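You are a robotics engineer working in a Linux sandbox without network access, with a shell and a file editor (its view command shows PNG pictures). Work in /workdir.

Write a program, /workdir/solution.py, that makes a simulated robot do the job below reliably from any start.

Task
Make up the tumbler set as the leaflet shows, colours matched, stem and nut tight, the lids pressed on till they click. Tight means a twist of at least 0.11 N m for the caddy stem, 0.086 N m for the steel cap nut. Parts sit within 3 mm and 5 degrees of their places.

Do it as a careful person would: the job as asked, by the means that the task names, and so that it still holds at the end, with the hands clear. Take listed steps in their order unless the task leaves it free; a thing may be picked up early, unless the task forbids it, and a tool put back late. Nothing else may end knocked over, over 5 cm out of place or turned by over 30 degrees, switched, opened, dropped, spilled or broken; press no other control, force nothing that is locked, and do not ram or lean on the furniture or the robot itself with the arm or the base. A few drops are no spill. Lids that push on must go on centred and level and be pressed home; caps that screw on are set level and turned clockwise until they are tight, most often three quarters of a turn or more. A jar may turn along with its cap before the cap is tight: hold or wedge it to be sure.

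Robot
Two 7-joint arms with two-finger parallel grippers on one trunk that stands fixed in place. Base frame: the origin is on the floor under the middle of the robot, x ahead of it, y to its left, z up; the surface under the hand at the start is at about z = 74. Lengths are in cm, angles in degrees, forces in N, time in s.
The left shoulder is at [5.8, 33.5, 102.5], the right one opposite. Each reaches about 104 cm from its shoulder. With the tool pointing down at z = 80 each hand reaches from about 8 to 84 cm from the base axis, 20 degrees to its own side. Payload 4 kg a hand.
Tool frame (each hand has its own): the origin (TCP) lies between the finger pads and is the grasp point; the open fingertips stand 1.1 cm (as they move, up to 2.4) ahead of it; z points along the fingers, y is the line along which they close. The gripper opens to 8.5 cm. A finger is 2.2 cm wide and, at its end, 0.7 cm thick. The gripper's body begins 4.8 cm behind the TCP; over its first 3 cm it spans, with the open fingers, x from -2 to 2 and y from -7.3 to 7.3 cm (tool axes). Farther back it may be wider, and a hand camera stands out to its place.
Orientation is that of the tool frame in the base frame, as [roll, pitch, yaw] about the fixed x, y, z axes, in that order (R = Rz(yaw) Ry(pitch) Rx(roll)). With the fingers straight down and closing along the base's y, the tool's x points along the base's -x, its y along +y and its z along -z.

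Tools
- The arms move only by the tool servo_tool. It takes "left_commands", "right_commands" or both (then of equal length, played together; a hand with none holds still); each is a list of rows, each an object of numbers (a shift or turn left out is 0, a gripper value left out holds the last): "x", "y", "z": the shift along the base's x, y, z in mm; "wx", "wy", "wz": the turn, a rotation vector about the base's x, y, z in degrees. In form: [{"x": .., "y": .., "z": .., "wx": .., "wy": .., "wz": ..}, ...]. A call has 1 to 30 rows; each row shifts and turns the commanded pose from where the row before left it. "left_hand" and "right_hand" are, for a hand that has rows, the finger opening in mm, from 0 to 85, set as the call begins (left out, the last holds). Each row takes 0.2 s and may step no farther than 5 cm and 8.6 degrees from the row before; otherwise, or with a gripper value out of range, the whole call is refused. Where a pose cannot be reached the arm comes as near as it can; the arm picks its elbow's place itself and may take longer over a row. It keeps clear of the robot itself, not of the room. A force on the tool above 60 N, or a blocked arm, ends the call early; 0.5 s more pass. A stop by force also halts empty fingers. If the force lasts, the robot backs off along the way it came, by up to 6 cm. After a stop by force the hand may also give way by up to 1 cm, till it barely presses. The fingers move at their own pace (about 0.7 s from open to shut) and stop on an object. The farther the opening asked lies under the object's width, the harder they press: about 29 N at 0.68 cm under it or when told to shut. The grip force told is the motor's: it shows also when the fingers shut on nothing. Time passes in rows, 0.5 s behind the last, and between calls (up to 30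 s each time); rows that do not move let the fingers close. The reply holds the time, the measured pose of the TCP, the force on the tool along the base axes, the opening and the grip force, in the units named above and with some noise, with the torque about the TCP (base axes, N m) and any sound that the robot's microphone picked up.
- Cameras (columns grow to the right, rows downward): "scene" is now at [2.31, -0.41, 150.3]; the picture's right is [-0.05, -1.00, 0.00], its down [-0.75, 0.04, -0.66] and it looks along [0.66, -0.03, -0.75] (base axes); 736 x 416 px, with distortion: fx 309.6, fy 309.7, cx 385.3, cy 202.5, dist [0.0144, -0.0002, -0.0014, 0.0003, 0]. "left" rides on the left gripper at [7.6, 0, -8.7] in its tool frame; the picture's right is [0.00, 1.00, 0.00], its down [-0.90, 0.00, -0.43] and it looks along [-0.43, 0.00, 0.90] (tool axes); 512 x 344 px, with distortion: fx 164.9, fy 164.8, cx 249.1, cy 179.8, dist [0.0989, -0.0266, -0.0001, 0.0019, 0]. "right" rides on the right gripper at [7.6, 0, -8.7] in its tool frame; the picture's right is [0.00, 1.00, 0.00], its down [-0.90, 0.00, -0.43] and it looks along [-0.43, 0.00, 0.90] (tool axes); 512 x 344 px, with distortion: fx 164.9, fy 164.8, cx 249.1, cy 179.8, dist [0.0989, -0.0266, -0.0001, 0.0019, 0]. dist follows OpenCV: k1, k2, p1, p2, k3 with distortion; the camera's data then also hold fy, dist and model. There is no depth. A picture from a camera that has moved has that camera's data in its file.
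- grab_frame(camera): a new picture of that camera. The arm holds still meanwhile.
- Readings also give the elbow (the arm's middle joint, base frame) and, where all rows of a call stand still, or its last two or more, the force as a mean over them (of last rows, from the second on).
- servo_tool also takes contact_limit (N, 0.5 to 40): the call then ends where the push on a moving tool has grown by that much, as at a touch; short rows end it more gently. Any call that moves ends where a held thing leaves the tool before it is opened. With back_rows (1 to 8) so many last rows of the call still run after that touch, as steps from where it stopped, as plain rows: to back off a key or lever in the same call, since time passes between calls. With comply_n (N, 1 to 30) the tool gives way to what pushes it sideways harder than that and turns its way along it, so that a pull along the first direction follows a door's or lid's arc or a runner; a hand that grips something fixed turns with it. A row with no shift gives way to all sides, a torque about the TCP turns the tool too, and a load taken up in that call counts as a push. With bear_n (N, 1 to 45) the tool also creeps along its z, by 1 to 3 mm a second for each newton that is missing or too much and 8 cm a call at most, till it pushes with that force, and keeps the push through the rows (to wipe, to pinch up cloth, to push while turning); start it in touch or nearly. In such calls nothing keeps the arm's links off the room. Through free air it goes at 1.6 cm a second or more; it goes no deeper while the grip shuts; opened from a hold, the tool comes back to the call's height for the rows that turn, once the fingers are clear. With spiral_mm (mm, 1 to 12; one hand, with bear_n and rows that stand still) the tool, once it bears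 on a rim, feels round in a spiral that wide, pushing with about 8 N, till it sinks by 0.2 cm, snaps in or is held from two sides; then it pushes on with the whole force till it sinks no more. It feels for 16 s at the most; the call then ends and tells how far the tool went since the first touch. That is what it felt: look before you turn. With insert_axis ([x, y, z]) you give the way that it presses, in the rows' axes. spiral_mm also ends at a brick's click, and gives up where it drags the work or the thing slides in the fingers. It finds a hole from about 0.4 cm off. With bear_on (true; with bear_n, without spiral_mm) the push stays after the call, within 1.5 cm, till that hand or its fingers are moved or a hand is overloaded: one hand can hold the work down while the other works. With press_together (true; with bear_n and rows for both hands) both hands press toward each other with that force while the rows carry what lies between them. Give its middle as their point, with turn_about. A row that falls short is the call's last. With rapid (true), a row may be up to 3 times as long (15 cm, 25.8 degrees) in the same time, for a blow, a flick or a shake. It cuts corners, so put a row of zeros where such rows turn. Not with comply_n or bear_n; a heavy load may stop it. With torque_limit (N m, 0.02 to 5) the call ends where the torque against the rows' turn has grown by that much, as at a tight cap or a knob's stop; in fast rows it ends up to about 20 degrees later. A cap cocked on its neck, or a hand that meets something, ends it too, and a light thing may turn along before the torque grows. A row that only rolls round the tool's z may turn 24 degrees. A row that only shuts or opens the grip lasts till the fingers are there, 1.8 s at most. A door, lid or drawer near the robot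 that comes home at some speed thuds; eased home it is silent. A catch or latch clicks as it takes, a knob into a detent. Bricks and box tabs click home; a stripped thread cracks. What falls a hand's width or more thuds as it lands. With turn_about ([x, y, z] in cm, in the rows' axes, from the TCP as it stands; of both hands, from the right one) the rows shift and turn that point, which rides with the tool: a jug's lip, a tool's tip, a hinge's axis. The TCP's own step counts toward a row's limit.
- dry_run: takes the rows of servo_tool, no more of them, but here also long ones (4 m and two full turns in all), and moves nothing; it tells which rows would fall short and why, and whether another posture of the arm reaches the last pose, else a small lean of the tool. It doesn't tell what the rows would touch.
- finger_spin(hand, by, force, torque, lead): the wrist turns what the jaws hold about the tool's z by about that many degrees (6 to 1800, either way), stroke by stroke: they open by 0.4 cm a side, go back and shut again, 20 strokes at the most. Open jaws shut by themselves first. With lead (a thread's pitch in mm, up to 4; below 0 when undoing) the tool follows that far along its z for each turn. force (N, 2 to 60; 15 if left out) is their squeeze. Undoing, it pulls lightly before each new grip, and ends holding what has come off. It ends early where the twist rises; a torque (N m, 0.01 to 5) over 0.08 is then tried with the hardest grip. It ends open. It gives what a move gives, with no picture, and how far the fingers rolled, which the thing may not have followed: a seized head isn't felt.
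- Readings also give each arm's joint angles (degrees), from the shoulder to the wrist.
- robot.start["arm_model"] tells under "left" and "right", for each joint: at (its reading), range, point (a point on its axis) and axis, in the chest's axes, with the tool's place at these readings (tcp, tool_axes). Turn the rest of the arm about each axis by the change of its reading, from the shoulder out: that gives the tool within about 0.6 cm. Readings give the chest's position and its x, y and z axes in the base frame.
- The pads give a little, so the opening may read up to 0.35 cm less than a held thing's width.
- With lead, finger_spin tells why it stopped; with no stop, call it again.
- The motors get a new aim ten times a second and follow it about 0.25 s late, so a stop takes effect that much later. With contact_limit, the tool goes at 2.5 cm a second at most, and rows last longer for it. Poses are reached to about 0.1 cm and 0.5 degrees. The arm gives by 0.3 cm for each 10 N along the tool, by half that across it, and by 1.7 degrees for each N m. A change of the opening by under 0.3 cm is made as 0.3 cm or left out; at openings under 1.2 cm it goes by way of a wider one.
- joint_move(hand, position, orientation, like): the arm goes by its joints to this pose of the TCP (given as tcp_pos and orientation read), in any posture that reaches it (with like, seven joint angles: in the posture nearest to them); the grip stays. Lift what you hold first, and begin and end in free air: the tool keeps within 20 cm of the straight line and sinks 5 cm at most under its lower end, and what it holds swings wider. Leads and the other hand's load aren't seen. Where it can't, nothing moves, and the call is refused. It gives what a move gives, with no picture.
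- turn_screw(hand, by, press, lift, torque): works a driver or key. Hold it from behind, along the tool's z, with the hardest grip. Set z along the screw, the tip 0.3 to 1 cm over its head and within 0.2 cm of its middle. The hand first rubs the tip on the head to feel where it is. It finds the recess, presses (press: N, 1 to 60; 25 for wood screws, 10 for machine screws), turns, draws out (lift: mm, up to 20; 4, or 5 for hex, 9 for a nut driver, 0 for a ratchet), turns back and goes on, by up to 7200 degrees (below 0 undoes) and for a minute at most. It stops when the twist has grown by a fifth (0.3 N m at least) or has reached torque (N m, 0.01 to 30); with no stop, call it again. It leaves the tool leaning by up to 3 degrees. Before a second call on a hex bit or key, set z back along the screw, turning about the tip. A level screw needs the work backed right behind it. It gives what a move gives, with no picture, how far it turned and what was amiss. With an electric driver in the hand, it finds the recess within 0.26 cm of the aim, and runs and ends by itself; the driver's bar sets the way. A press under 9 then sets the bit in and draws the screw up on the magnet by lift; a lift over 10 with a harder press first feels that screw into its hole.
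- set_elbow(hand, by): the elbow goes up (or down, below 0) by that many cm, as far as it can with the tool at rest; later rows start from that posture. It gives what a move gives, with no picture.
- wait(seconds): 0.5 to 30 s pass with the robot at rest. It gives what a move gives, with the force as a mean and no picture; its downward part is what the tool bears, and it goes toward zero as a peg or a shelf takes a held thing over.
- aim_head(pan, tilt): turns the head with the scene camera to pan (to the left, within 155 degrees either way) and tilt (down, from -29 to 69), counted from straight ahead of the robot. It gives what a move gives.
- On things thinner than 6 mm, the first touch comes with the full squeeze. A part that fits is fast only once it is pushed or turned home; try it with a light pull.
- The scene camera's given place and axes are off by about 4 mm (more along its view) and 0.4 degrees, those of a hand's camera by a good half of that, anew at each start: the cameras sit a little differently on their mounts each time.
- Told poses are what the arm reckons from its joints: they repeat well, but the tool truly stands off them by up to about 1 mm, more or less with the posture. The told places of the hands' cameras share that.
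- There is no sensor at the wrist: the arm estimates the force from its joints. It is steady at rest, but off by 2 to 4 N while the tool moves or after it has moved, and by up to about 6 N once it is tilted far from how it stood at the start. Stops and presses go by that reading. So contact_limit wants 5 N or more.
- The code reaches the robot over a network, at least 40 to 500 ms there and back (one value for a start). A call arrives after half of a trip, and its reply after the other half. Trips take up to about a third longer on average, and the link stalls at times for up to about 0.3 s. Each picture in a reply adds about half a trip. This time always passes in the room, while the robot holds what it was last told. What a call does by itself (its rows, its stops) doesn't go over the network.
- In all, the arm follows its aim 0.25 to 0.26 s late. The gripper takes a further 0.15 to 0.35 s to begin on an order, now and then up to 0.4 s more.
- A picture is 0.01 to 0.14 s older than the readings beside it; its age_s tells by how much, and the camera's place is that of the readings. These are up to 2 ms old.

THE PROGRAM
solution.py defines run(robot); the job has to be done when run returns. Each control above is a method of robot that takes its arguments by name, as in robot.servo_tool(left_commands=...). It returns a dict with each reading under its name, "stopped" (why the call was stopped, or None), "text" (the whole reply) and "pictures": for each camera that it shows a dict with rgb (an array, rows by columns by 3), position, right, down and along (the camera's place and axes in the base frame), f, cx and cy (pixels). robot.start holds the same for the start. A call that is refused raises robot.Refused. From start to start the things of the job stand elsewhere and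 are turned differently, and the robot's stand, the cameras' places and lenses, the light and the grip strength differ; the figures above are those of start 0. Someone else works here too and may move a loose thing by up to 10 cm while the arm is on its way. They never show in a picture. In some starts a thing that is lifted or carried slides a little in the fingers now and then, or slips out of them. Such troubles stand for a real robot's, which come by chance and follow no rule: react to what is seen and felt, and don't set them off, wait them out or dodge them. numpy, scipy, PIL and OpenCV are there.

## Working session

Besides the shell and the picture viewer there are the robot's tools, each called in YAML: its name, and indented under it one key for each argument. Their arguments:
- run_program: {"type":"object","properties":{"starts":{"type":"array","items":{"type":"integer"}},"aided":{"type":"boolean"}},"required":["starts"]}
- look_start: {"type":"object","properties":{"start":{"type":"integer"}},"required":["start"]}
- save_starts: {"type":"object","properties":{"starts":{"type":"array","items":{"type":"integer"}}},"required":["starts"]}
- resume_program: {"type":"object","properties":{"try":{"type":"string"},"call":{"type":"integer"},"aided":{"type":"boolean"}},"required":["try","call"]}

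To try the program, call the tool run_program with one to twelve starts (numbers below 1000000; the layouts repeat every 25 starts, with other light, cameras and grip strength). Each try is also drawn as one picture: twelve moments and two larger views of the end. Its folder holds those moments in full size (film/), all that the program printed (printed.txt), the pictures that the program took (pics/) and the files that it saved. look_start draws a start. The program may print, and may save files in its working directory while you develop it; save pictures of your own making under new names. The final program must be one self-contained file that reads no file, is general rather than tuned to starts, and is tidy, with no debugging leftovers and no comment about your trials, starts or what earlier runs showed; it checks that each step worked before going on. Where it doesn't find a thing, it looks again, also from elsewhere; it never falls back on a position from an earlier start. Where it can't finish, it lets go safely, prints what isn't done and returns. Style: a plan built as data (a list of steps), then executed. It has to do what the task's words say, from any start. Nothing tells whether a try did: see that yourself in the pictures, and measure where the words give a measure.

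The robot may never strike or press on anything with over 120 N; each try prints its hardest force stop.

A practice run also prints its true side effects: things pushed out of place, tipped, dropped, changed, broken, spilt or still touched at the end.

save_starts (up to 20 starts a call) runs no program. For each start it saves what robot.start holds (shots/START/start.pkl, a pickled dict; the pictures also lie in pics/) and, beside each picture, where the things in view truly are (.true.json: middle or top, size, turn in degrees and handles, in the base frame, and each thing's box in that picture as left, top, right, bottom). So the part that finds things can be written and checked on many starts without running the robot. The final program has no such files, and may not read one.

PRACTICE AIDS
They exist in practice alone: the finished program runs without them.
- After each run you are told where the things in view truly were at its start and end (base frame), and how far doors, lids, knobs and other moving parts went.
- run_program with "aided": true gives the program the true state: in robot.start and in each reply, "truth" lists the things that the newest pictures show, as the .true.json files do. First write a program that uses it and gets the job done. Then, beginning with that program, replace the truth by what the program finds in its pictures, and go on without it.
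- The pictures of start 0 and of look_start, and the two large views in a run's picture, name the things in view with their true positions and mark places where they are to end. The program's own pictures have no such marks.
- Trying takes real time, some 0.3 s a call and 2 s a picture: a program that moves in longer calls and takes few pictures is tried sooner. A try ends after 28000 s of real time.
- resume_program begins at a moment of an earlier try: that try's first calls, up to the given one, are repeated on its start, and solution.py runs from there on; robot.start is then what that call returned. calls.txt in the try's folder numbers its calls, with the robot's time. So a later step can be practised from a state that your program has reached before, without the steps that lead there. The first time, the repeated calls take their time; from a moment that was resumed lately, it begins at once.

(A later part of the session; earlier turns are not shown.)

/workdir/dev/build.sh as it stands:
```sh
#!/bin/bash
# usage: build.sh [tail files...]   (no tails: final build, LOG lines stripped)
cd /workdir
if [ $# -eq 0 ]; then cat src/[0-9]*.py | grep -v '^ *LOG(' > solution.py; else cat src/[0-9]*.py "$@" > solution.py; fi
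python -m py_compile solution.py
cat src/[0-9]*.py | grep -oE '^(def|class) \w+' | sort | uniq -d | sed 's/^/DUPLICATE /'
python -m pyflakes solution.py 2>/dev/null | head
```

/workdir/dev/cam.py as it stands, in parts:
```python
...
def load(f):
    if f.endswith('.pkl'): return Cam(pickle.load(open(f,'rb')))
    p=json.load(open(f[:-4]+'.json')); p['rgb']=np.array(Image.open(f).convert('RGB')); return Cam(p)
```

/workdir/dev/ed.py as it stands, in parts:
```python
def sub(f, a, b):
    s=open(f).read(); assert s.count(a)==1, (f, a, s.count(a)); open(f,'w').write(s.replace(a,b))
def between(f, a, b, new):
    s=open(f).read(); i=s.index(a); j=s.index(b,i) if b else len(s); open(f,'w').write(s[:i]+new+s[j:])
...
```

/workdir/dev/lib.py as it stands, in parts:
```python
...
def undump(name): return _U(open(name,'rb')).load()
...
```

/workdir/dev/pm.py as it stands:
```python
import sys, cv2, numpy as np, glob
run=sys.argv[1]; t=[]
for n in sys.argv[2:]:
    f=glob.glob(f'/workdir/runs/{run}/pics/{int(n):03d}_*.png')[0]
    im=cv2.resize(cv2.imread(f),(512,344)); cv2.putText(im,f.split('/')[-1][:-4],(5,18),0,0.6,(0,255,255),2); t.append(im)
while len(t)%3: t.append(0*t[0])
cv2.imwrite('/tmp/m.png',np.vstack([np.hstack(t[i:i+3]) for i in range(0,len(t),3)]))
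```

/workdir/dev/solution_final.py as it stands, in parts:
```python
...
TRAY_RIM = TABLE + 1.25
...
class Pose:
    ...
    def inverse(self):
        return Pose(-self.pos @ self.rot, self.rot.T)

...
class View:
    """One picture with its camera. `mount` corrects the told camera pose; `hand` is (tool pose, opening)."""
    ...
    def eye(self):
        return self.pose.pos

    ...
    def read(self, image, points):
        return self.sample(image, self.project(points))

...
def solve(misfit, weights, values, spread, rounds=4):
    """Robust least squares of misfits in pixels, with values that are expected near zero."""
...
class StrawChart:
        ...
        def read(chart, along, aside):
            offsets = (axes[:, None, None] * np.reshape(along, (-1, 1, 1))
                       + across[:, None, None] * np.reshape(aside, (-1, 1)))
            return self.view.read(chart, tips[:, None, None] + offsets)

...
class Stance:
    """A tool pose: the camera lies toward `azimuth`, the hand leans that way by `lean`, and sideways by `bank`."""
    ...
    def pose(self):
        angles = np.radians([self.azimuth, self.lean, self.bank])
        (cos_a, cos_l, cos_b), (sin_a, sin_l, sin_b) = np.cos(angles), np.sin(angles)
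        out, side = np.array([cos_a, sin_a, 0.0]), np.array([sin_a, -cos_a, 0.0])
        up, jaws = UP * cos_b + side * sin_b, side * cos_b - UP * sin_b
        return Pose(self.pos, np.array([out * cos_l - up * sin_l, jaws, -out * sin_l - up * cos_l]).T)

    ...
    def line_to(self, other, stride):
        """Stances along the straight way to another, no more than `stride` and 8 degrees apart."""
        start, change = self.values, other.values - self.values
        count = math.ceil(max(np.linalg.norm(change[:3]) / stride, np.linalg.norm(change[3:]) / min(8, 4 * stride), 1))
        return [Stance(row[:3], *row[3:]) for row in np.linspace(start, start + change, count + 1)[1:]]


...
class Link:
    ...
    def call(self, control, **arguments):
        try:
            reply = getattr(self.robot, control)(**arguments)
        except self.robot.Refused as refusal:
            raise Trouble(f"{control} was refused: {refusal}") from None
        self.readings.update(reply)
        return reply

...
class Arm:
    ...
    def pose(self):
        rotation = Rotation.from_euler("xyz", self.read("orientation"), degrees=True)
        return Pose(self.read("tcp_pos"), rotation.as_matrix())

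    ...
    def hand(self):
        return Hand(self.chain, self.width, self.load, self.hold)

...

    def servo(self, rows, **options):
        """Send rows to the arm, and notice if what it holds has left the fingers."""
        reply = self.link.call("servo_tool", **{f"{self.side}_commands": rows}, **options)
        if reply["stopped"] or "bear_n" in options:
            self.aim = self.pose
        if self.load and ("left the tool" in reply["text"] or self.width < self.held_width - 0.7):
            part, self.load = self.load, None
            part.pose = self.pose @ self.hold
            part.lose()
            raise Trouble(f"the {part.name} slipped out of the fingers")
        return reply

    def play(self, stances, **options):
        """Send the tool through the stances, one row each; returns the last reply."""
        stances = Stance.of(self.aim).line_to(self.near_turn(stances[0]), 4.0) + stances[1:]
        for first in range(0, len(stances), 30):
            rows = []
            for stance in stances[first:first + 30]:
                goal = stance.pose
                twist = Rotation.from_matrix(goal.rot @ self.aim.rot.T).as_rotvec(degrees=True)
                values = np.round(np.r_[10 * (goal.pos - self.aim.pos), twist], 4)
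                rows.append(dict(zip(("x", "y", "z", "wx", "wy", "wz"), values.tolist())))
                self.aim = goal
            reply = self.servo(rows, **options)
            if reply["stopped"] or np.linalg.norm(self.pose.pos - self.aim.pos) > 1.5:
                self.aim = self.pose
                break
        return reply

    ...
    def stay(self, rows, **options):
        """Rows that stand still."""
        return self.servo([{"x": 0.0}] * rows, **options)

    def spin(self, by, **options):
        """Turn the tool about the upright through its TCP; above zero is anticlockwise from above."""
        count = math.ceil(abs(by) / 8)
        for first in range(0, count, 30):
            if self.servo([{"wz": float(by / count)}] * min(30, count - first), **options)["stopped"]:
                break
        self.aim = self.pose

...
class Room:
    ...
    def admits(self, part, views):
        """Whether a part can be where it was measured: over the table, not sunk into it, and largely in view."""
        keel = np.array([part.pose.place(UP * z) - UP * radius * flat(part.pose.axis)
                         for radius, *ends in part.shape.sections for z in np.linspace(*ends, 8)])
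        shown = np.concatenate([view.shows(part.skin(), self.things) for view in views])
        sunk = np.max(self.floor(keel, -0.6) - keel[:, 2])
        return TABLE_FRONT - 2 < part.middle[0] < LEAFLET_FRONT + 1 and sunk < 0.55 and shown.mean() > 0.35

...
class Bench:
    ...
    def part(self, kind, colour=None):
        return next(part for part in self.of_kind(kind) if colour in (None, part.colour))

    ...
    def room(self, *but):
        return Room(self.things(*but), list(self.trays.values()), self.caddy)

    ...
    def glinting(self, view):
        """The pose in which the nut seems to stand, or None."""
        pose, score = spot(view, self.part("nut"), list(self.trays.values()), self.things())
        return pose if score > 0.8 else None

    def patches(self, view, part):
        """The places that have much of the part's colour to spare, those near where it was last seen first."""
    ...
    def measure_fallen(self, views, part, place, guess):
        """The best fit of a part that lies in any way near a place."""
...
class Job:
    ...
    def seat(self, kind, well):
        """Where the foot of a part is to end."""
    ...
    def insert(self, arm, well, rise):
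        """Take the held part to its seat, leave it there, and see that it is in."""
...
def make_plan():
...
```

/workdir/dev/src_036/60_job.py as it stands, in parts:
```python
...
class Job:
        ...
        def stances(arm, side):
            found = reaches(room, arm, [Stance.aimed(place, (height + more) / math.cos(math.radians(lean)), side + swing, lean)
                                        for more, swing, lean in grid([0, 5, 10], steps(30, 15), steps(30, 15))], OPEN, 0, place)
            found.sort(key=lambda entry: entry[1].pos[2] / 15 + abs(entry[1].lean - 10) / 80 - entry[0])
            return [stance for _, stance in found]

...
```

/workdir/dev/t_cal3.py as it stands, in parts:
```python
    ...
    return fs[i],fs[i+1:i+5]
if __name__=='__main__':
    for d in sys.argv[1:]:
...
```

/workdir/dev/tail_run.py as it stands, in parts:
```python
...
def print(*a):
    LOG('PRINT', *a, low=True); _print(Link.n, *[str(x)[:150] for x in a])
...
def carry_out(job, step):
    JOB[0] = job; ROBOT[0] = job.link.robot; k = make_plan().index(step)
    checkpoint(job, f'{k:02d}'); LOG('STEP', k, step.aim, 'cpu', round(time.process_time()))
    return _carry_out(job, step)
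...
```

View /tmp/z.png

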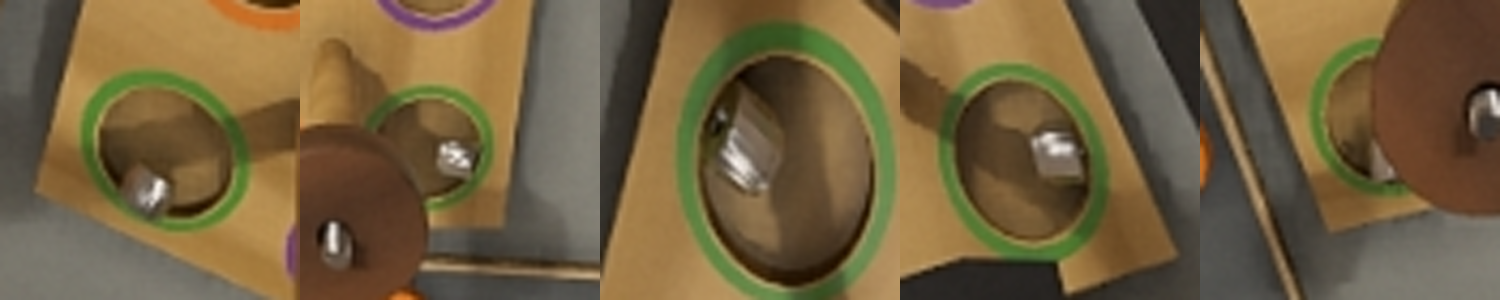

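```bash
cd /workdir; export OMP_NUM_THREADS=1; grep -n "\.servo(" src/*.py; cat > /tmp/e.py <<'E'
exec(open('/workdir/dev/ed.py').read())
sub(A,'''        count = math.ceil(max(np.linalg.norm(change[:3]) / stride, np.linalg.norm(change[3:]) / min(8, 4 * stride), 1))
''','''        skew = math.sin(math.radians(max(abs(self.bank), abs(other.bank))))  # in a bank, swing and lean partly add up
        angle = math.sqrt(change[3:] @ change[3:] + 2 * skew * abs(change[3] * change[4]))
        count = math.ceil(max(np.linalg.norm(change[:3]) / stride, angle / min(8, 4 * stride), 1))
''')
between(A,'''    def servo(self, rows, **options):''','''        if self.load and ("left the tool"''','''    def servo(self, rows, aim, **options):
        """Send rows that lead to a new aim, and notice if what the hand holds has left the fingers."""
        reply = self.link.call("servo_tool", **{f"{self.side}_commands": rows}, **options)
        self.aim = self.pose if reply["stopped"] or "bear_n" in options else aim
''')
between(A,'''            rows = []
            for stance in stances[first''','''            if reply["stopped"] or np.linalg.norm(self.pose.pos - self.aim.pos)''','''            poses, rows = [self.aim] + [stance.pose for stance in stances[first:first + 30]], []
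            for before, after in zip(poses, poses[1:]):
                twist = Rotation.from_matrix(after.rot @ before.rot.T).as_rotvec(degrees=True)
                values = np.round(np.r_[10 * (after.pos - before.pos), twist], 4)
                rows.append(dict(zip(("x", "y", "z", "wx", "wy", "wz"), values.tolist())))
            reply = self.servo(rows, poses[-1], **options)
''')
sub(A,'''self.servo([{"x": 0.0}] * rows, **options)''','''self.servo([{"x": 0.0}] * rows, self.aim, **options)''')
sub(A,'''min(30, count - first), **options)["stopped"]''','''min(30, count - first), self.aim, **options)["stopped"]''')
E
python /tmp/e.py; grep -n "\.servo(" src/*.py dev/e_slip*.py dev/e_drop2.py; bash dev/build.sh; python dev/lint.py; cat > /tmp/l.py <<'E'
import sys; sys.path.insert(0,'/workdir/dev')
from t_cal3 import *
r=np.random.default_rng(0); worst=0
for _ in range(3000):
    a,b=[Stance(r.normal(size=3),r.uniform(0,360),r.uniform(-85,85),r.uniform(-31,31)) for _ in 'ab']
    L=[a]+a.line_to(b,4.0)
    worst=max(worst,max(np.degrees(Rotation.from_matrix(y.pose.rot@x.pose.rot.T).magnitude()) for x,y in zip(L,L[1:])))
print(worst)
E
python /tmp/l.py; cat dev/e_slip2.py; cat > dev/e_tonut.py <<'E'

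def run(robot):
    job, plan = Job(robot), make_plan()
    for step in plan[:5]:
        if not carry_out(job, step):
            print('gave up'); return
    print('nut is on')
E
bash dev/build.sh dev/tail_run.py dev/e_tonut.py
```

```text
src/30_arm.py:234:            reply = self.servo(rows, **options)
src/30_arm.py:267:        return self.servo([{"x": 0.0}] * rows, **options)
src/30_arm.py:273:            if self.servo([{"wz": float(by / count)}] * min(30, count - first), **options)["stopped"]:
src/30_arm.py:233:            reply = self.servo(rows, poses[-1], **options)
src/30_arm.py:266:        return self.servo([{"x": 0.0}] * rows, self.aim, **options)
src/30_arm.py:272:            if self.servo([{"wz": float(by / count)}] * min(30, count - first), self.aim, **options)["stopped"]:
unused run
2889 lines; over 120: 0 over 125: 0 max 120
[]
7.999568965787217
# dev only: lets chosen parts go once, at a random point of their real way; goes on after a failed straw
RND = [None]; VICTIMS = set(); DONE = set()
_sweep = Arm.sweep
def _dropping_sweep(arm, corners):
    part = arm.load
    if part is None or part.name not in VICTIMS or id(part) in DONE or len(corners[0].line_to(corners[-1], 2.5)) < 3: return _sweep(arm, corners)
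    DONE.add(id(part))
    stances = [s for a, b in zip(corners, corners[1:]) for s in a.line_to(b, 2.5)]
    k = int(RND[0].integers(0, len(stances)))
    if k: _sweep(arm, [corners[0]] + stances[:k])
    arm.play(stances[k:k + 2], **{arm.side + '_hand': min(85.0, 10 * FITTINGS[part.kind].diameter + 8)})
    part.pose = arm.pose @ arm.hold; arm.load = None
    LOG('DROP', part.name, part.middle, f'{k}/{len(stances)}', low=True)
    part.lose(); arm.stay(4)
    raise Trouble(f'the {part.name} slipped out (on purpose)')
Arm.sweep = _dropping_sweep
def play_steps(job, steps_):
    skipped = set()
    for step in steps_:
        kind, well = (step.arguments + (None, None))[:2] if step.action is not Job.press_lid else ('lid', step.arguments[0])
        if well in skipped or (kind, well) in skipped: continue
        if not carry_out(job, step):
            print('GAVE UP', step.aim)
            if kind not in ('nut', 'straw', 'lid', 'tumbler', 'boot') or any(a.load for a in job.arms) or job.bench.caddy.missed: return
            part = job.part_for(kind, well)
            if kind == 'straw': part.pose = Pose(job.seat(kind, well)); job.bench.caddy.parts.append(part)
            else: skipped.add(well if well is not None else (kind, well)); part.last_seen = None
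    print('END')
def run(robot):
    rnd = RND[0] = np.random.default_rng(SEED + int(100 * robot.start['left_tcp_pos'][0]))
    VICTIMS.update(pick_victims(rnd)); play_steps(Job(robot), make_plan())
```

run_program:
  starts: [95]
  aided: true

```text
start 95: the program ran to its end; ended at 465 s after 294 calls; force stops 0; side effects: none; picture: runs/070_start95/film.png
truly, at the start (base frame, cm): tumbler caddy middle [67.1, -6.6, 75.6], turned -90.0 degrees; teal silicone boot middle [60.9, 28.5, 75.9], turned -90.0 degrees; teal tumbler middle [68.4, 20.5, 79.3], turned -90.0 degrees; steel straw middle [73.9, -21.9, 81.7], turned -94.0 degrees; orange silicone boot middle [53.4, 28.5, 75.9], turned -90.0 degrees; orange tumbler middle [76.1, 20.5, 79.3], turned -90.0 degrees; steel straw middle [73.5, -27.1, 81.7], turned -94.0 degrees; green silicone boot middle [61.6, 19.9, 75.9], turned -66.0 degrees; green tumbler middle [69.8, 29.5, 79.3], turned -144.0 degrees; steel straw middle [73.2, -32.3, 81.7], turned -94.0 degrees; purple silicone boot middle [53.4, 17.5, 75.9], turned -90.0 degrees; purple tumbler middle [77.3, 34.6, 79.3], turned 60.0 degrees; steel straw middle [72.9, -37.5, 81.7], turned -94.0 degrees; round caddy grip middle [57.0, -37.1, 75.5], turned 14.0 degrees; teal tumbler lid middle [51.2, -27.1, 75.4], turned 174.0 degrees; orange tumbler lid middle [61.2, -21.0, 75.4], turned 43.0 degrees
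truly, at the end (base frame, cm): tumbler caddy middle [58.1, -6.7, 75.6], turned -90.0 degrees; teal silicone boot middle [60.9, 28.5, 75.9], turned -90.0 degrees; teal tumbler middle [68.4, 20.5, 79.3], turned -90.0 degrees; steel straw middle [73.9, -21.9, 81.7], turned -94.0 degrees; orange silicone boot middle [53.4, 28.5, 75.9], turned -90.0 degrees; orange tumbler middle [76.1, 20.5, 79.3], turned -90.0 degrees; steel straw middle [73.5, -27.1, 81.7], turned -94.0 degrees; green silicone boot middle [61.6, 19.9, 75.9], turned -66.0 degrees; green tumbler middle [69.8, 29.5, 79.3], turned -144.0 degrees; steel straw middle [73.2, -32.3, 81.7], turned -94.0 degrees; purple silicone boot middle [53.4, 17.5, 75.9], turned -90.0 degrees; purple tumbler middle [77.3, 34.6, 79.3], turned 60.0 degrees; steel straw middle [72.9, -37.5, 81.7], turned -94.0 degrees; round caddy grip middle [58.1, -6.6, 92.0], turned 25.0 degrees; teal tumbler lid middle [51.2, -27.1, 75.4], turned 174.0 degrees; orange tumbler lid middle [61.2, -21.0, 75.4], turned 43.0 degrees
65 set the stem on its stud: the stem slipped out of the fingers
294 nut is on
```

```bash
cd /workdir; export OMP_NUM_THREADS=1; cat dev/lib.py; cat > dev/t_well.py <<'E'
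import sys; sys.path.insert(0,'/workdir/dev')
from lib import *
import json
def pic(f):
    p=json.load(open(f)); p['rgb']=cv2.imread(f[:-5]+'.png')[...,::-1].copy(); return p
job=undump('/workdir/runs/070_start95/ck_04.pkl'); bench=job.bench
print({p.name:(None if p.pose is None else p.pose.pos) for p in bench.parts}); print(bench.caddy.pose.pos)
E
python dev/t_well.py; sed -n 450,462p src/20_vision.py; sed -n 379,412p src/20_vision.py; grep -n '"nut"' src/*.py | cut -c1-190
```

```text
import glob, json, pickle, sys, time
import numpy as np
from PIL import Image, ImageDraw
exec(''.join(open(f).read() for f in sorted(glob.glob('/workdir/src/[0-8]*.py'))),globals())
def LOG(*a,low=False):
    if VERBOSE[0]: print(*a)
VERBOSE=[0]
np.set_printoptions(precision=2,suppress=True,linewidth=170)
def pic(f):
    if f.endswith('.pkl'): return pickle.load(open(f,'rb'))
    p=json.load(open(f[:-4]+'.json')); p['rgb']=np.array(Image.open(f).convert('RGB')); return p
NOM=Pose(np.array([7.58,0,-8.7]),np.array([[0,1,0],[-0.9028,0,-0.43],[-0.43,0,0.9028]]).T)
def handview(f,mount=None,width=8.5):
    p=pic(f); v=View(p,mount); v.hand=(v.told@NOM.inverse(),width); return v
def truth(s):
    th={}
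    for c in ['scene','left','right']:
        for t in json.load(open(f'/workdir/shots/{s%25}/pics/000_{c}.true.json'))['things']:
            th[(t['name'],tuple(t['centre']))]=t
    out={}
    for (n,c),t in th.items():
        w=n.split(); k={'tumbler caddy':'caddy','steel straw':'straw','round caddy grip':'grip'}.get(n) or w[0]+' '+w[-1]
        out.setdefault(k,[]).append(np.array([c[0],c[1],t['foot_top_z'][0],t['yaw']]))
    return out
def draw(view,items,scale=3,box=None):
    im=Image.fromarray(view.image.astype(np.uint8)); im=im.resize((im.width*scale,im.height*scale),Image.BICUBIC); d=ImageDraw.Draw(im); allp=[]
    for thing,pose,others in items:
        _,px,_=view.edges(thing,pose,others); allp.append(px)
        for u,v in (px+.5)*scale: d.rectangle([u-.5,v-.5,u+.5,v+.5],fill=(255,0,0))
    if isinstance(box,str):
        a=np.concatenate(allp)
        if not len(a): return im
        box=np.r_[a.min(0)-12,a.max(0)+12]
    return im.crop(tuple(int(b*scale) for b in box)) if box is not None else im
def sheet(ims,out,cols,cell=None):
    if cell: 
        ims=[m.resize((max(1,int(m.width*min(cell/m.width,cell/m.height))),max(1,int(m.height*min(cell/m.width,cell/m.height)))),Image.LANCZOS) for m in ims]
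    w=max(m.width for m in ims);h=max(m.height for m in ims); W=Image.new('RGB',(w*cols,h*((len(ims)+cols-1)//cols)))
    for i,m in enumerate(ims): W.paste(m,((i%cols)*w,(i//cols)*h))
    W.save(out)
KINDS = ('Room','Hand','Job', 'Bench', 'Arm', 'Link', 'Chain', 'Pose', 'Part', 'Caddy', 'Stance', 'View', 'Band')
class _U(pickle.Unpickler):
    def persistent_load(self, n): return None if n == 'robot' else globals()[n]
def undump(name): return _U(open(name,'rb')).load()
def saved(f):
    d=undump(f); v=View(d['pic'],d['mount'],d['hand'],d['balance']); return v,d

class _P(pickle.Pickler):
    def persistent_id(self, o):
        if isinstance(o, type) and globals().get(o.__name__) is o and o.__name__ in KINDS: return o.__name__
def dump(o, name):
    with open(name, 'wb') as f: _P(f).dump(o)
{'purple tumbler': array([77.18, 34.62, 74.6 ]), 'green tumbler': array([69.65, 29.52, 74.6 ]), 'orange tumbler': array([75.99, 20.5 , 74.6 ]), 'teal tumbler': array([68.26, 20.53, 74.6 ]), 'purple boot': array([53.3 , 17.54, 74.6 ]), 'green boot': array([61.51, 19.95, 74.6 ]), 'orange boot': array([53.31, 28.58, 74.6 ]), 'teal boot': array([60.8 , 28.55, 74.6 ]), 'purple lid': array([ 49.42, -34.19,  74.6 ]), 'green lid': array([ 52.7 , -19.94,  74.6 ]), 'orange lid': array([ 61.17, -21.03,  74.6 ]), 'teal lid': array([ 51.11, -27.04,  74.6 ]), 'stem': array([58.06, -6.7 , 76.1 ]), 'grip': array([58.1 , -6.65, 91.01]), 'holder': array([ 72.86, -37.51,  74.6 ]), 'straw': array([ 72.86, -37.51,  74.6 ]), 'nut': array([ 68. , -50.4,  74. ]), 'pin': array([ 72.52, -43.43,  74.6 ])}
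[58.06 -6.7  76.2 ]
# Finding things that lie in any way
# ----------------------------------------------------------------------------------------------

def colour_chart(view, part, others):
    """For each pixel, how well it has the part's colour, unless one of the other things accounts for that."""
    tint = view.steel() if part.colour == "steel" else view.tint(part.colour)
    if part.colour not in COLOURS:
        tint = tint * view.on_table()
    others = [other for other in others
              if other.colour == part.colour or not (part.colour in COLOURS or isinstance(other, Caddy))]
    chart = cv2.morphologyEx(tint * view.unexplained(others), cv2.MORPH_CLOSE, np.ones((5, 5)))
    return np.maximum(chart, binary_erosion(binary_fill_holes(chart > 0.5)))


def glint(view, feet, free):
    """For each foot place, how much it looks like bare steel: a grey highlight, darker all round; NaN if hidden."""
    top = feet + UP * SHAPES["nut"].sections[0][2]
    layers = np.dstack([view.hsv[..., 2], view.hsv[..., 1], free])
    middle, around = view.read(layers, top), view.read(layers, top[:, None] + 0.85 * ring(10))
    contrast = (middle[:, 0] - around[..., 0].max(axis=1)) / np.maximum(middle[:, 0], 0.3)
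    grey = np.clip((0.42 - np.maximum(middle[:, 1], np.median(around[..., 1], axis=1))) / 0.12, 0, 1)
    shown = (middle[:, 2] > 0.9) & (around[..., 2].mean(axis=1) > 0.75)
    return np.where(shown, np.clip(contrast / 0.25, 0, 1.5) * grey, np.nan)


def likeness(view, part, feet, free):
    """For each foot place, how much the free pixels look like the part standing there; NaN where it is hidden."""
    if part.kind == "nut":
        return glint(view, feet, free)
    away = unit((feet - view.eye) * [1, 1, 0])
    frames = np.stack([away, np.cross(UP, away), UP + 0 * away], axis=1)
    layers = np.dstack([view.tint(part.colour) * free, view.hsv[..., 2] * free, free])

    def means(points):
        tint, bright, share = view.read(layers, feet[:, None] + points @ frames).mean(axis=1).T
        return tint / np.maximum(share, 0.01), bright / np.maximum(share, 0.01), share

    inside, beside, hole = probes(part.kind)
    filled, bright, share = means(inside)
    score = filled - 0.7 * means(beside)[0]
    if part.kind == "tumbler":
        _, in_mouth, mouth_share = means(hole)
        score = np.minimum(score / 0.85, 1) * (0.4 + 0.6 * np.clip((0.7 - in_mouth) / 0.4, 0, 1))
        share = np.minimum(2 * share, mouth_share)
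    elif hole.size:
        score *= 0.8 + 0.2 * np.clip(2.5 * (1 - means(hole)[1] / np.maximum(bright, 0.01)), 0, 1)
    return np.where(share > 0.4, score * np.minimum(0.7 + 0.4 * share, 1), np.nan)
src/10_head.py:72:    "nut": Shape(((0.93, 0, 1.25), (0.8, 1.25, 1.65), (0.35, 1.65, 1.88)), ((0.3, 0), (0.95, 0), (0.81, 1.65))),
src/20_vision.py:382:    top = feet + UP * SHAPES["nut"].sections[0][2]
src/20_vision.py:393:    if part.kind == "nut":
src/50_bench.py:14:        self.parts += [Part("straw", "steel") for _ in COLOURS] + [Part("nut", "steel"), Part("pin", "steel")]
src/50_bench.py:77:        pose, score = spot(view, self.part("nut"), list(self.trays.values()), self.things())
src/50_bench.py:102:        if part.kind == "nut" and (pose := self.glinting(view)):
src/50_bench.py:110:            places[flat(places - near) < 1.1] = near + UP * FITTINGS["nut"].proud
src/50_bench.py:124:        if part.kind == "nut":
src/60_job.py:64:    "nut": Fitting(1.94, 0.4, 1.3, (0,), 16.7, 1.1, "stem", proud=0.6),
src/60_job.py:71:THREADS = {"stem": (0.125, 1330), "nut": (0.1, 2030)}  # pitch, and the degrees for which the thread surely runs free
src/60_job.py:286:        bench.part("nut").pose = bench.glinting(view)
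src/60_job.py:378:            arm, more = self.look_round(place, max(height, 6 if part.kind == "nut" else 8))
src/60_job.py:406:            if apart < (4 if part.kind == "nut" else 2) and self.study(part, seat):
src/60_job.py:408:            if apart < 2 and part.kind == "nut":
src/60_job.py:544:            seen = support > (0 if part.kind == "nut" or flat(part.pose.pos - before.pos) > 1.0 else 0.5)
src/60_job.py:595:        if part.kind == "nut" and abs(lean_of(hold)) < 1:
src/60_job.py:742:        self.let_go(arm, np.r_[part.pose.pos[:2], spot[2]] if abs(tilt) < 30 and part.kind != "nut" else None)
src/60_job.py:860:        if part.kind != "nut" and not self.measure_fitted(arm.look(), part, 0.15):
src/70_plan.py:23:            Step("set the cap nut on", Job.fit, ("nut",)),
src/70_plan.py:24:            Step("screw the cap nut tight", Job.screw_down, ("nut",))]
```

```bash
cd /workdir; export OMP_NUM_THREADS=1; cat > dev/t_well.py <<'E'
import sys; sys.path.insert(0,'/workdir/dev')
from lib import *
job=undump('/workdir/runs/070_start95/ck_04.pkl'); bench=job.bench; nut=bench.part('nut'); nut.pose=None
arms={a.side:a for a in job.arms}
def V(n):
    f=glob.glob(f'/workdir/runs/069_start95/pics/{n}_*.png')[0]; side=f.split('_')[-1][:-4]
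    if side=='scene': return View(pic(f))
    a=arms[side]; v=View(pic(f),a.mount,balance=a.balance); v.hand=(v.told@a.seat.inverse(),8.5); return v
def place_of(vs):
    A=np.zeros((3,3));b=np.zeros(3)
    for v in vs:
        t=v.hand[0]; P=np.eye(3)-np.outer(t.axis,t.axis); A+=P; b+=P@t.pos
    return np.linalg.solve(A,b)
if __name__=='__main__':
    nut.last_seen=np.array([60,-9,95.])
    for n in (297,300,304,310,385,403,432):
        v=V(n); print(n,[p[:2] for p in islice(bench.patches(v,nut),5)], (g:=bench.glinting(v)) and g.pos)
    ims=[]
    for ns in [(297,300,304),(313,316,322),(330,334,337),(342,346,350),(357,360,364),(371,374,378),(389,392,398),(406,410,415),(420,423,427),(435,438,441),(446,450,454)]:
        vs=[V(n) for n in ns]; pl=place_of(vs); place=np.r_[pl[:2],TRAY_RIM if pl[2]<85 else 92.9]
        f=bench.measure_fallen(vs,nut,place,Pose(place)); found=replace(nut,pose=f.pose)
        print(ns,pl,'->',found.middle,f.pose.axis,round(f.support,2),f.points,bench.room().admits(found,vs))
        place=np.array([63.3,-10.5,TRAY_RIM]); f=bench.measure_fallen(vs,nut,place,Pose(place)); found=replace(nut,pose=f.pose)
        print('      at well ->',found.middle,f.pose.axis,round(f.support,2),f.points,bench.room().admits(found,vs))
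E
python dev/t_well.py; python dev/pm.py 069_start95 342 346 350 357 360 364 389 392 398 446 450 454
```

```text
297 [array([70.8, 17.2]), array([65.6, 24.8]), array([53.6, 23.2]), array([68. ,  2.8]), array([ 64. , -11.2])] [53.2  9.6 74. ]
300 [array([ 50. , -22.8]), array([ 63.6, -11.6]), array([ 46.4, -20.8]), array([ 50. , -18.8]), array([ 48.8, -41.6])] None
304 [array([71.6, 17.2]), array([48. ,  2.8]), array([ 63.2, -10.4]), array([57.6, 24.4]), array([64.8, 24.8])] None
310 [array([ 74.8, -20. ]), array([ 72.4, -29.2]), array([ 62. , -16.4]), array([64. , 17.2])] [62.8  9.6 74. ]
385 [array([ 64., -12.])] None
403 [array([ 74.8, -24.4]), array([ 64. , -10.8]), array([ 62.4, -17.2]), array([ 74.8, -29.6]), array([ 54.4, -22.4])] [ 58.8 -18.   74.6]
432 [array([ 68.8, -10.8]), array([69.2, -4.8]), array([72.4, 17.2]), array([ 45.2, -18. ]), array([ 45.2, -14. ])] None
(297, 300, 304) [58.09 -6.55 92.72] -> [60.28 -4.86 93.91] [ 0.08 -0.43 -0.9 ] 0.62 151 True
      at well -> [ 64.32 -11.37  76.13] [ 1.   -0.09 -0.  ] 0.79 65 False
(313, 316, 322) [ 75.65 -20.4   75.32] -> [ 75.25 -19.18  75.53] [ 0.08  1.   -0.  ] 0.24 144 True
      at well -> [ 61.44 -12.79  76.14] [ 0.06 -0.   -1.  ] 0.25 38 False
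(330, 334, 337) [54.35  9.68 75.24] -> [50.85  9.52 74.93] [ 0.71 -0.71  0.  ] 0.24 147 False
      at well -> [ 67.33 -14.43  74.95] [ 0.05  0.21 -0.98] 0.65 33 False
(342, 346, 350) [59.45 -8.57 75.21] -> [ 63.15 -10.56  76.2 ] [-0.38 -0.03 -0.92] 0.54 78 False
      at well -> [ 63.14 -10.58  76.21] [-0.38 -0.02 -0.92] 0.56 78 False
(357, 360, 364) [ 62.69 -10.37  75.05] -> [ 63.57 -11.11  76.13] [-1.    0.05 -0.  ] 0.78 63 False
      at well -> [ 63.57 -11.11  76.13] [-1.    0.06 -0.  ] 0.78 63 False
(371, 374, 378) [ 62.01 -16.37  75.07] -> [ 63.23 -17.96  74.93] [ 0.44  0.9  -0.  ] 0.35 85 False
      at well -> [ 64.07 -11.35  76.13] [ 0.77 -0.64  0.  ] 0.71 60 False
(389, 392, 398) [ 64.04 -11.5   74.91] -> [ 64.37 -11.33  76.27] [-0.4  -0.34 -0.85] 0.67 118 True
      at well -> [ 64.4  -11.32  76.29] [-0.4  -0.37 -0.84] 0.65 118 True
(406, 410, 415) [ 58.83 -17.98  75.13] -> [ 60.16 -17.95  74.93] [-0.76  0.65 -0.  ] 0.35 70 False
      at well -> [ 63.81 -11.65  76.13] [ 1.   -0.02  0.  ] 0.73 57 False
(420, 423, 427) [ 74.85 -24.43  75.3 ] -> [ 71.68 -21.43  75.53] [-0.95  0.31 -0.  ] 0.07 62 True
      at well -> [ 65.77 -11.85  77.19] [ 0.44  0.4  -0.8 ] 0.47 72 True
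(435, 438, 441) [69.18 -4.66 75.02] -> [66.77 -7.65 74.93] [-1. -0.  0.] 0.25 101 False
      at well -> [ 63.89 -11.67  76.13] [-0.25 -0.97  0.  ] 0.69 62 False
(446, 450, 454) [ 68.84 -10.82  75.19] -> [ 67.   -10.84  74.93] [ 1.   -0.01 -0.  ] 0.37 56 True
      at well -> [ 64.78 -11.21  77.13] [-0.27  0.96 -0.  ] 0.51 136 True
```

View /tmp/m.png

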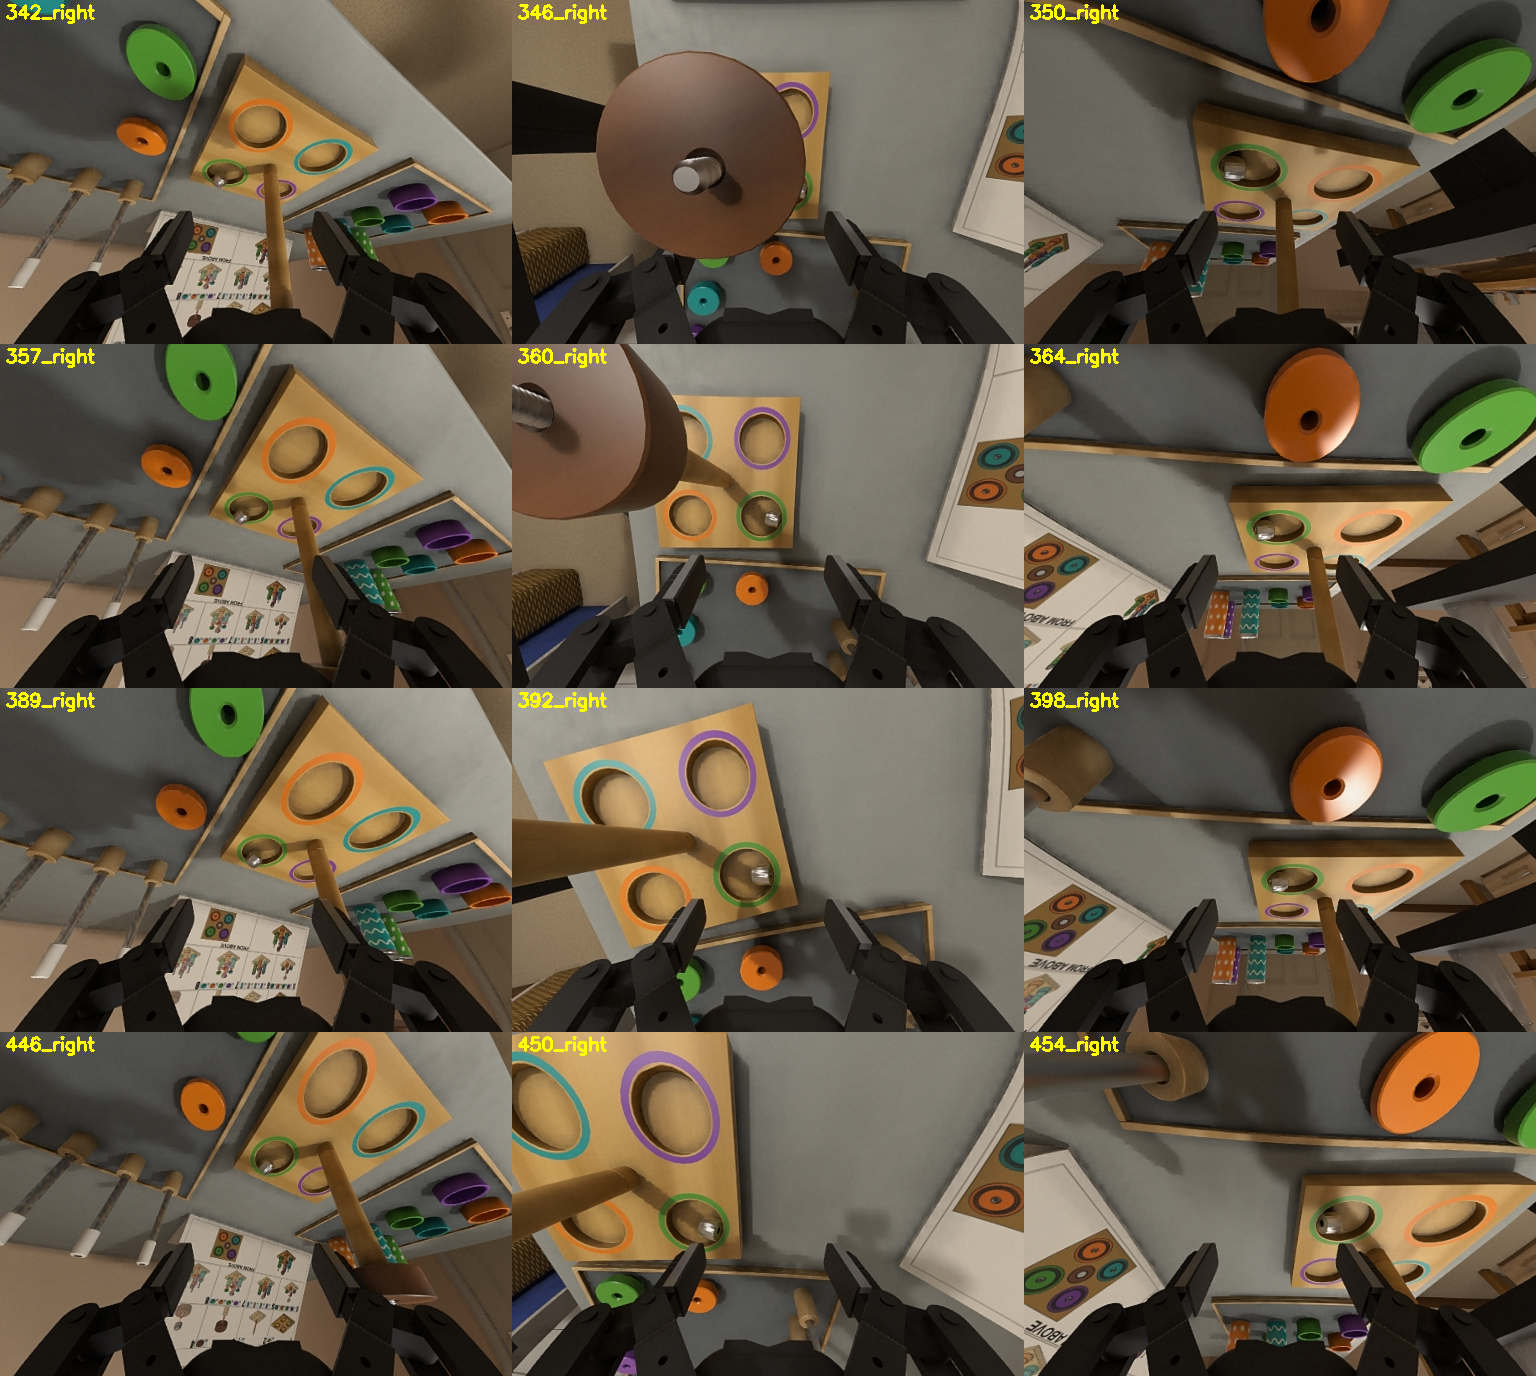

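```bash
cd /workdir; sed -n 455,648p src/60_job.py; grep -n "WELL_RADIUS\|WELL_DEPTH" src/*.py | cut -c1-170; grep -n "def hand_corners" -B3 -A8 src/10_head.py; grep -n "def hand_boxes" -A22 src/10_head.py
```

```text
        """The ways in which a hand can set a part down on one of its sides, as (free spot, tilt, stances).

        A part that is laid down does not point away from the robot, so that it can be stood up from there.
        """
        def lies_well(stance):
            lying = part.shape.resting(spot + UP, bearing_of((stance.pose @ hold).axis), 90)
            return lying.axis[0] < 0.35 and room.part_gap(replace(part, pose=lying)) > 0.95

        room, tilts = self.bench.room(part), landing_tilts(part, hold, side)
        spots = self.free_spots(part, min(part.shape.height / 2, 4.5) if side == "side" else 0) if tilts else []
        for tilt, spot in product(tilts, spots[:20] + spots[20::6]):
            stances = [stance for _, stance in self.leavings(arm, part, hold, spot + 0.3 * UP, HOVER, tilt)
                       if side != "side" or lies_well(stance)]
            if side == "side" and part.shape.slender:
                yield from ((spot, tilt, [stance]) for stance in stances[::3])
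            elif len(stances) > 1:
                yield spot, tilt, stances

    def free_spots(self, part, reach):
        """Level places with room for a part, or for a thing of some reach, those handiest for both arms first."""
        bench, room, reach = self.bench, self.bench.room(part), max(reach, part.shape.radius, 2.0)
        spots = grid(np.arange(52.0, 76, 2), bench.caddy.pose.pos[1] + np.arange(-44.0, 45, 2), [0])
        spots[:, 2] = room.floor(spots)
        level = np.all([room.floor(spots + (reach + 1.5) * spoke) == spots[:, 2] for spoke in ring(12)], axis=0)
        tall = room.points[room.points[:, 2] > TRAY_RIM + 0.1]
        return sorted((spot for spot in spots[level & (spots[:, 2] <= TRAY_FLOOR)]
                       if flat(tall - spot).min() > reach + 2.5 and flat(room.points - spot).min() > reach + 1.5),
                      key=lambda spot: max(flat(spot - arm.chain.shoulder) for arm in self.arms))

    def can_carry(self, arm, part, hold, take, leave):
        hand = Hand(arm.chain, FITTINGS[part.kind].diameter, part, hold)
        return self.bench.room(part).route(hand, take.raised(LIFT), leave) is not None

    def choose_grasp(self, part, pose, goal, rise):
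        """The arm, the hold and its stances that take a part from a pose straight to `rise` above a place; or None.

        It is a usual hold, unless the part is slender and has fallen over.
        """
        fitting, fallen, choices = FITTINGS[part.kind], part.shape.slender and pose.tilt > 20, []
        holds = [(-0.12 * rank, fitting.hold(lean)) for rank, lean in enumerate(fitting.leans)]
        if fallen:
            holds += [(worth - 3, hold) for group in fitting.odd_holds(replace(part, pose=pose))
                      for worth, hold in group[:2] if fitting.serves(hold)]
        for arm, (worth, hold) in product(self.arms, holds):
            leaving = self.takings(arm, part, hold, pose) and self.leavings(arm, part, hold, goal, rise)
            taking = leaving and self.takings(arm, part, hold, pose, arm.chain.roll(leaving[0][1]))
            if len(taking) > (0 if fallen else 1) and len(leaving) > 1:
                choices.append((worth + taking[:2][-1][0] + leaving[1][0], arm, hold, taking, leaving[0][1]))
        for _, arm, hold, taking, leave in sorted(choices, key=lambda choice: -choice[0])[:4]:
            if self.can_carry(arm, part, hold, taking[0][1], leave.raised(rise)):
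                return arm, hold, [stance for _, stance in taking]
        return None

    def best_taking(self, arm, part, holds):
        """The first of a few of these holds that a hand can get on a part, as (merit, arm, hold, stances); or None."""
        for worth, hold in holds[::len(holds) // 6 + 1]:
            taking = self.takings(arm, part, hold, part.pose)
            if taking:
                return worth + taking[0][0] - abs(taking[0][1].lean) / 90, arm, hold, [stance for _, stance in taking]
        return None

    def choose_detour(self, part):
        """The arm, any hold and its stances that take a part to a free spot, if possible to stand there; or None."""
        fitting = FITTINGS[part.kind]
        usual, odd = [[(-lean / 80, fitting.hold(lean))] for lean in (0, 10, 20, 30)], list(fitting.odd_holds(part))
        for groups, side in [(groups, side) for side in resting_sides(part) for groups in (usual, odd)]:
            groups = [[(worth, hold) for worth, hold in holds
                       if any(clears(part, hold, tilt) for tilt in landing_tilts(part, hold, side))]
                      for holds in groups]
            choices = filter(None, (self.best_taking(arm, part, holds) for holds in groups for arm in self.arms))
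            for _, arm, hold, stances in sorted(choices, key=lambda choice: -choice[0])[:12]:
                ends = (leavings[0].raised(HOVER) for *_, leavings in islice(self.landings(arm, part, hold, side), 2))
                if any(self.can_carry(arm, part, hold, stances[0], end) for end in ends):
                    return arm, hold, stances
        return None

    def sight_before_taking(self, arm, part):
        """Measure a part from just above; returns whether it is still at its place. If in doubt, it is lost."""
        bench, view, before = self.bench, arm.look(), part.pose
        bench.note_moves(view, part)
        if part.studied:
            freedom = Freedom((0.2, 0.2, 0.05, 1, 1, 1), pivot=UP * part.shape.height / 2)
            fit = measure([view], part, before, freedom, bench.things(part))
            part.pose, seen = fit.pose if fit.good else before, fit.support > 0.3 or fit.points < 20
        elif part.kind == "straw":
            fit = measure([view], part, before, Freedom((1, 1, 0.001, 2, 2, 0.001)), bench.things(part), 0.5)
            part.pose, seen = fit.pose, fit.good
        else:
            support = bench.sighted(view, part) or bench.sighted(view, part, 11.0, 0.75)
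            seen = support > (0 if part.kind == "nut" or flat(part.pose.pos - before.pos) > 1.0 else 0.5)
        LOG("sight", part.name, part.pose.pos - before.pos, round(part.pose.tilt, 1), round(locals().get("support") or locals().get("fit", Fit(0, 0, 0)).support, 2), low=flat(part.pose.pos - before.pos) > 0.6 or not seen)
        if not seen:
            part.lose()
        return seen and flat(part.pose.pos - before.pos) < 1.0

    def grip(self, arm, part, stance):
        """Come down to a stance and shut the jaws on a part; if that fails, the part has to be looked at again."""
        fitting = FITTINGS[part.kind]
        try:
            arm.jaws(opening(part))
            arm.glide(stance.raised(0.5), 0.6, contact_limit=10)
            if arm.pose.pos[2] > stance.pos[2] + 0.9:
                raise Trouble(f"the fingers met something on their way to the {part.name}")
            arm.settle(stance)
            arm.jaws(0)
            LOG("grip", part.name, arm.side, stance.values, arm.width, arm.read("grasp_force"), low=part.studied)
            if not fitting.diameter - fitting.give - 0.45 < arm.width < fitting.diameter + 0.3:
                part.misread += (part.pose,)
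                raise Trouble(f"the jaws missed the {part.name}")
        except Trouble:
            part.fumbled += (stance,)
            part.lose()
            raise

    def grip_crosswise(self, arm, part, hold, stance):
        """Grip a part anew at right angles, which centres it between the pads both ways; returns the new stance."""
        part.pose = stance.pose @ hold
        arm.jaws(opening(part))
        arm.rise(LIFT)
        stances = [other for _, other in self.takings(arm, part, hold, part.pose, arm.read("joint angles")[6])]
        stances.sort(key=lambda other: abs(other.pose.rot[:, 1] @ stance.pose.rot[:, 1]) // 0.25)
        stance = self.go(arm, stances, LIFT)
        self.grip(arm, part, stance)
        return stance

    def pick(self, part, arm, hold, stances):
        """Take a part from one of the stances and lift it, unless it turns out to have been moved."""
        fitting, before = FITTINGS[part.kind], part.pose
        self.set_jaws(arm, (OPEN, opening(part)), stances[0].raised(LIFT))
        stance = self.go(arm, stances, LIFT)
        if not self.sight_before_taking(arm, part):
            return
        stance = arm.near_turn(Stance.of(part.pose @ before.inverse() @ stance.pose))
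        if part.kind == "straw" and part.pose.tilt > 60:
            room = self.bench.room(part)
            deeper = next(stance.raised(-more) for more in (0.25, 0.12, 0.0)
                          if not more or min(room.hand_gap(stance.raised(-more), opening(part))) > 0.15)
            stance, hold = deeper, deeper.pose.inverse() @ stance.pose @ hold
        spread = (0.2, 0.03, 0.2, 0.3, 2.0) if part.studied else (0.3, 0.03, 0.001, 0.001, 0.001)
        self.grip(arm, part, stance)
        if part.kind == "nut" and abs(lean_of(hold)) < 1:
            jaws, stance = stance.pose.rot[:, 1], self.grip_crosswise(arm, part, hold, stance)
            spread = (0.03 + 0.3 * abs(jaws @ stance.pose.rot[:, 1]), 0.03, 0.001, 0.001, 0.001)
        part.squash = min(1.0, (arm.width + 0.1) / fitting.diameter) if part.kind == "boot" else 1.0
        arm.load, arm.hold, arm.held_width, part.turned = part, arm.pose.inverse() @ stance.pose @ hold, arm.width, 0.0
        arm.hold.pos[1] = 0.0
        fit = self.measure_load(arm, arm.look(), spread, slid=part.studied)
        if part.studied and fit.support < 0.28 and fit.points >= 40:
            self.let_go(arm, None, opening(part))
            raise Trouble(f"the {part.name} is not between the pads as it should be")
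        arm.play(stance.line_to(stance.raised(1.0), 0.3) + stance.raised(1.0).line_to(stance.raised(LIFT), 0.6))

    def drags(self, part):
        """The ways to draw a lying part along its length with the shut fingertips, as (arm, stances, shift).

        Those that lead away from the caddy come first, and of them the long ones.
        """
        room, along = self.bench.room(part), unit(part.pose.axis * [1, 1, 0])
        along *= math.copysign(1, along @ (part.middle - self.bench.caddy.pose.pos))
        for shift in along * grid([1, -1], DRAGS).prod(axis=1)[:, None]:
            moved = replace(part, pose=part.pose.shifted(shift))
            if moved.middle[0] > TABLE_FRONT + 2 and room.part_gap(moved) > -0.5:
                for arm, height in product(self.arms, np.linspace(0.7, part.shape.height - 0.7, 11)):
                    top = part.pose.place(UP * height) + UP * part.shape.radius
                    stances = [stance for stance in pressing_stances(top, 0, (0, 15, 35, 55))
                               if all(room.hand_gap(stance.shifted(share * shift), 0)[0] > 0.3 for share in (0, 1, 0.5))
                               and arm.chain.ease(stance.shifted(shift)) > 0]
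                    yield arm, [stance for _, stance in reaches(room, arm, stances, 0, 2.0, top)], shift

    def drag_out(self, part):
        """Drag a slender part out of a narrow place, after which it has to be found again; returns whether it can."""
        for arm, stances, shift in self.drags(part):
            if stances:
                arm.jaws(0)
            if self.way(arm, stances, 2.0):
                arm.glide(self.go(arm, stances, 2.0).raised(-0.6), 0.15, contact_limit=5)
                LOG("drag", part.name, arm.side, arm.stance.values, shift, low=True)
                arm.glide(arm.stance.shifted(shift), 0.3, bear_n=DRAG_PRESS, insert_axis=[0, 0, -1])
                part.pose = part.pose.shifted(shift)
                part.lose()
                arm.rise(2.0)
                return True
        return False

    def make_room(self, part, shifted):
        """Pick up a neighbour of a part that is not among those `shifted` already; returns whether there is one."""
        for other in sorted(self.bench.loose(part, *shifted), key=lambda other: flat(other.middle - part.middle)):
            if other.kind in FITTINGS and not other.shape.slender and flat(other.middle - part.middle) < ELBOW_ROOM - 2:
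                choice = self.choose_detour(other)
                if choice:
                    self.pick(other, *choice)
                    return True
        return False

src/10_head.py:31:WELL_RADIUS, WELL_DEPTH, RING_RADIUS = 2.55, 1.0, 3.17
src/40_room.py:27:            heights[flat(abs(local) - WELLS[0]) < WELL_RADIUS - 0.3] = CADDY_TOP - WELL_DEPTH
166-    return np.array(finger + mirrored + body, float)
167-
168-
169:def hand_corners(width):
170-    return hand_boxes(width)[:, grid([0, 1], [0, 1], [0, 1]), [0, 1, 2]].reshape(-1, 3)
171-
172-
173-@dataclass
174-class Pose:
175-    pos: np.ndarray
176-    rot: np.ndarray = field(default_factory=lambda: np.eye(3))
177-
150:def hand_boxes(width):
151-    """The gripper at an opening, as boxes (lower corner, upper corner) in the tool frame."""
152-    half, tip = width / 2, tip_reach(width)
153-    finger = [((-1.1, half, tip - 1.5), (1.1, half + 0.8, tip)),
154-              ((-1.1, half, tip - 3.8), (1.1, half + 1.2, tip - 1.5)),
155-              ((-1.8, half - 0.2, tip - 5.2), (1.8, half + 3.2, tip - 3.8)),
156-              ((-2.0, max(half - 1.6, 0), -7.8), (2.0, min(half + 4.4, 7.3), tip - 5.2))]
157-    mirrored = [((lo[0], -hi[1], lo[2]), (hi[0], -lo[1], hi[2])) for lo, hi in finger]
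158-    body = [((-2.0, -3.6, -7.8), (2.0, 3.6, -4.8)),
159-            ((-2.0, -7.3, -10.3), (2.0, 7.3, -6.8)),
160-            ((-5.9, -2.3, -12.2), (-3.0, 2.3, -8.3)),
161-            ((-3.8, -2.2, -22.0), (3.8, 2.2, -10.2)),
162-            ((-2.2, -3.8, -22.0), (2.2, 3.8, -10.2)),
163-            ((-4.8, -6.0, -36.0), (4.8, 6.0, -21.0)),
164-            ((3.0, -4.7, -17.5), (8.5, 4.7, -13.5)),
165-            ((5.7, -2.3, -11.8), (10.4, 2.3, -7.8))]
166-    return np.array(finger + mirrored + body, float)
167-
168-
169-def hand_corners(width):
170-    return hand_boxes(width)[:, grid([0, 1], [0, 1], [0, 1]), [0, 1, 2]].reshape(-1, 3)
171-
172-
```

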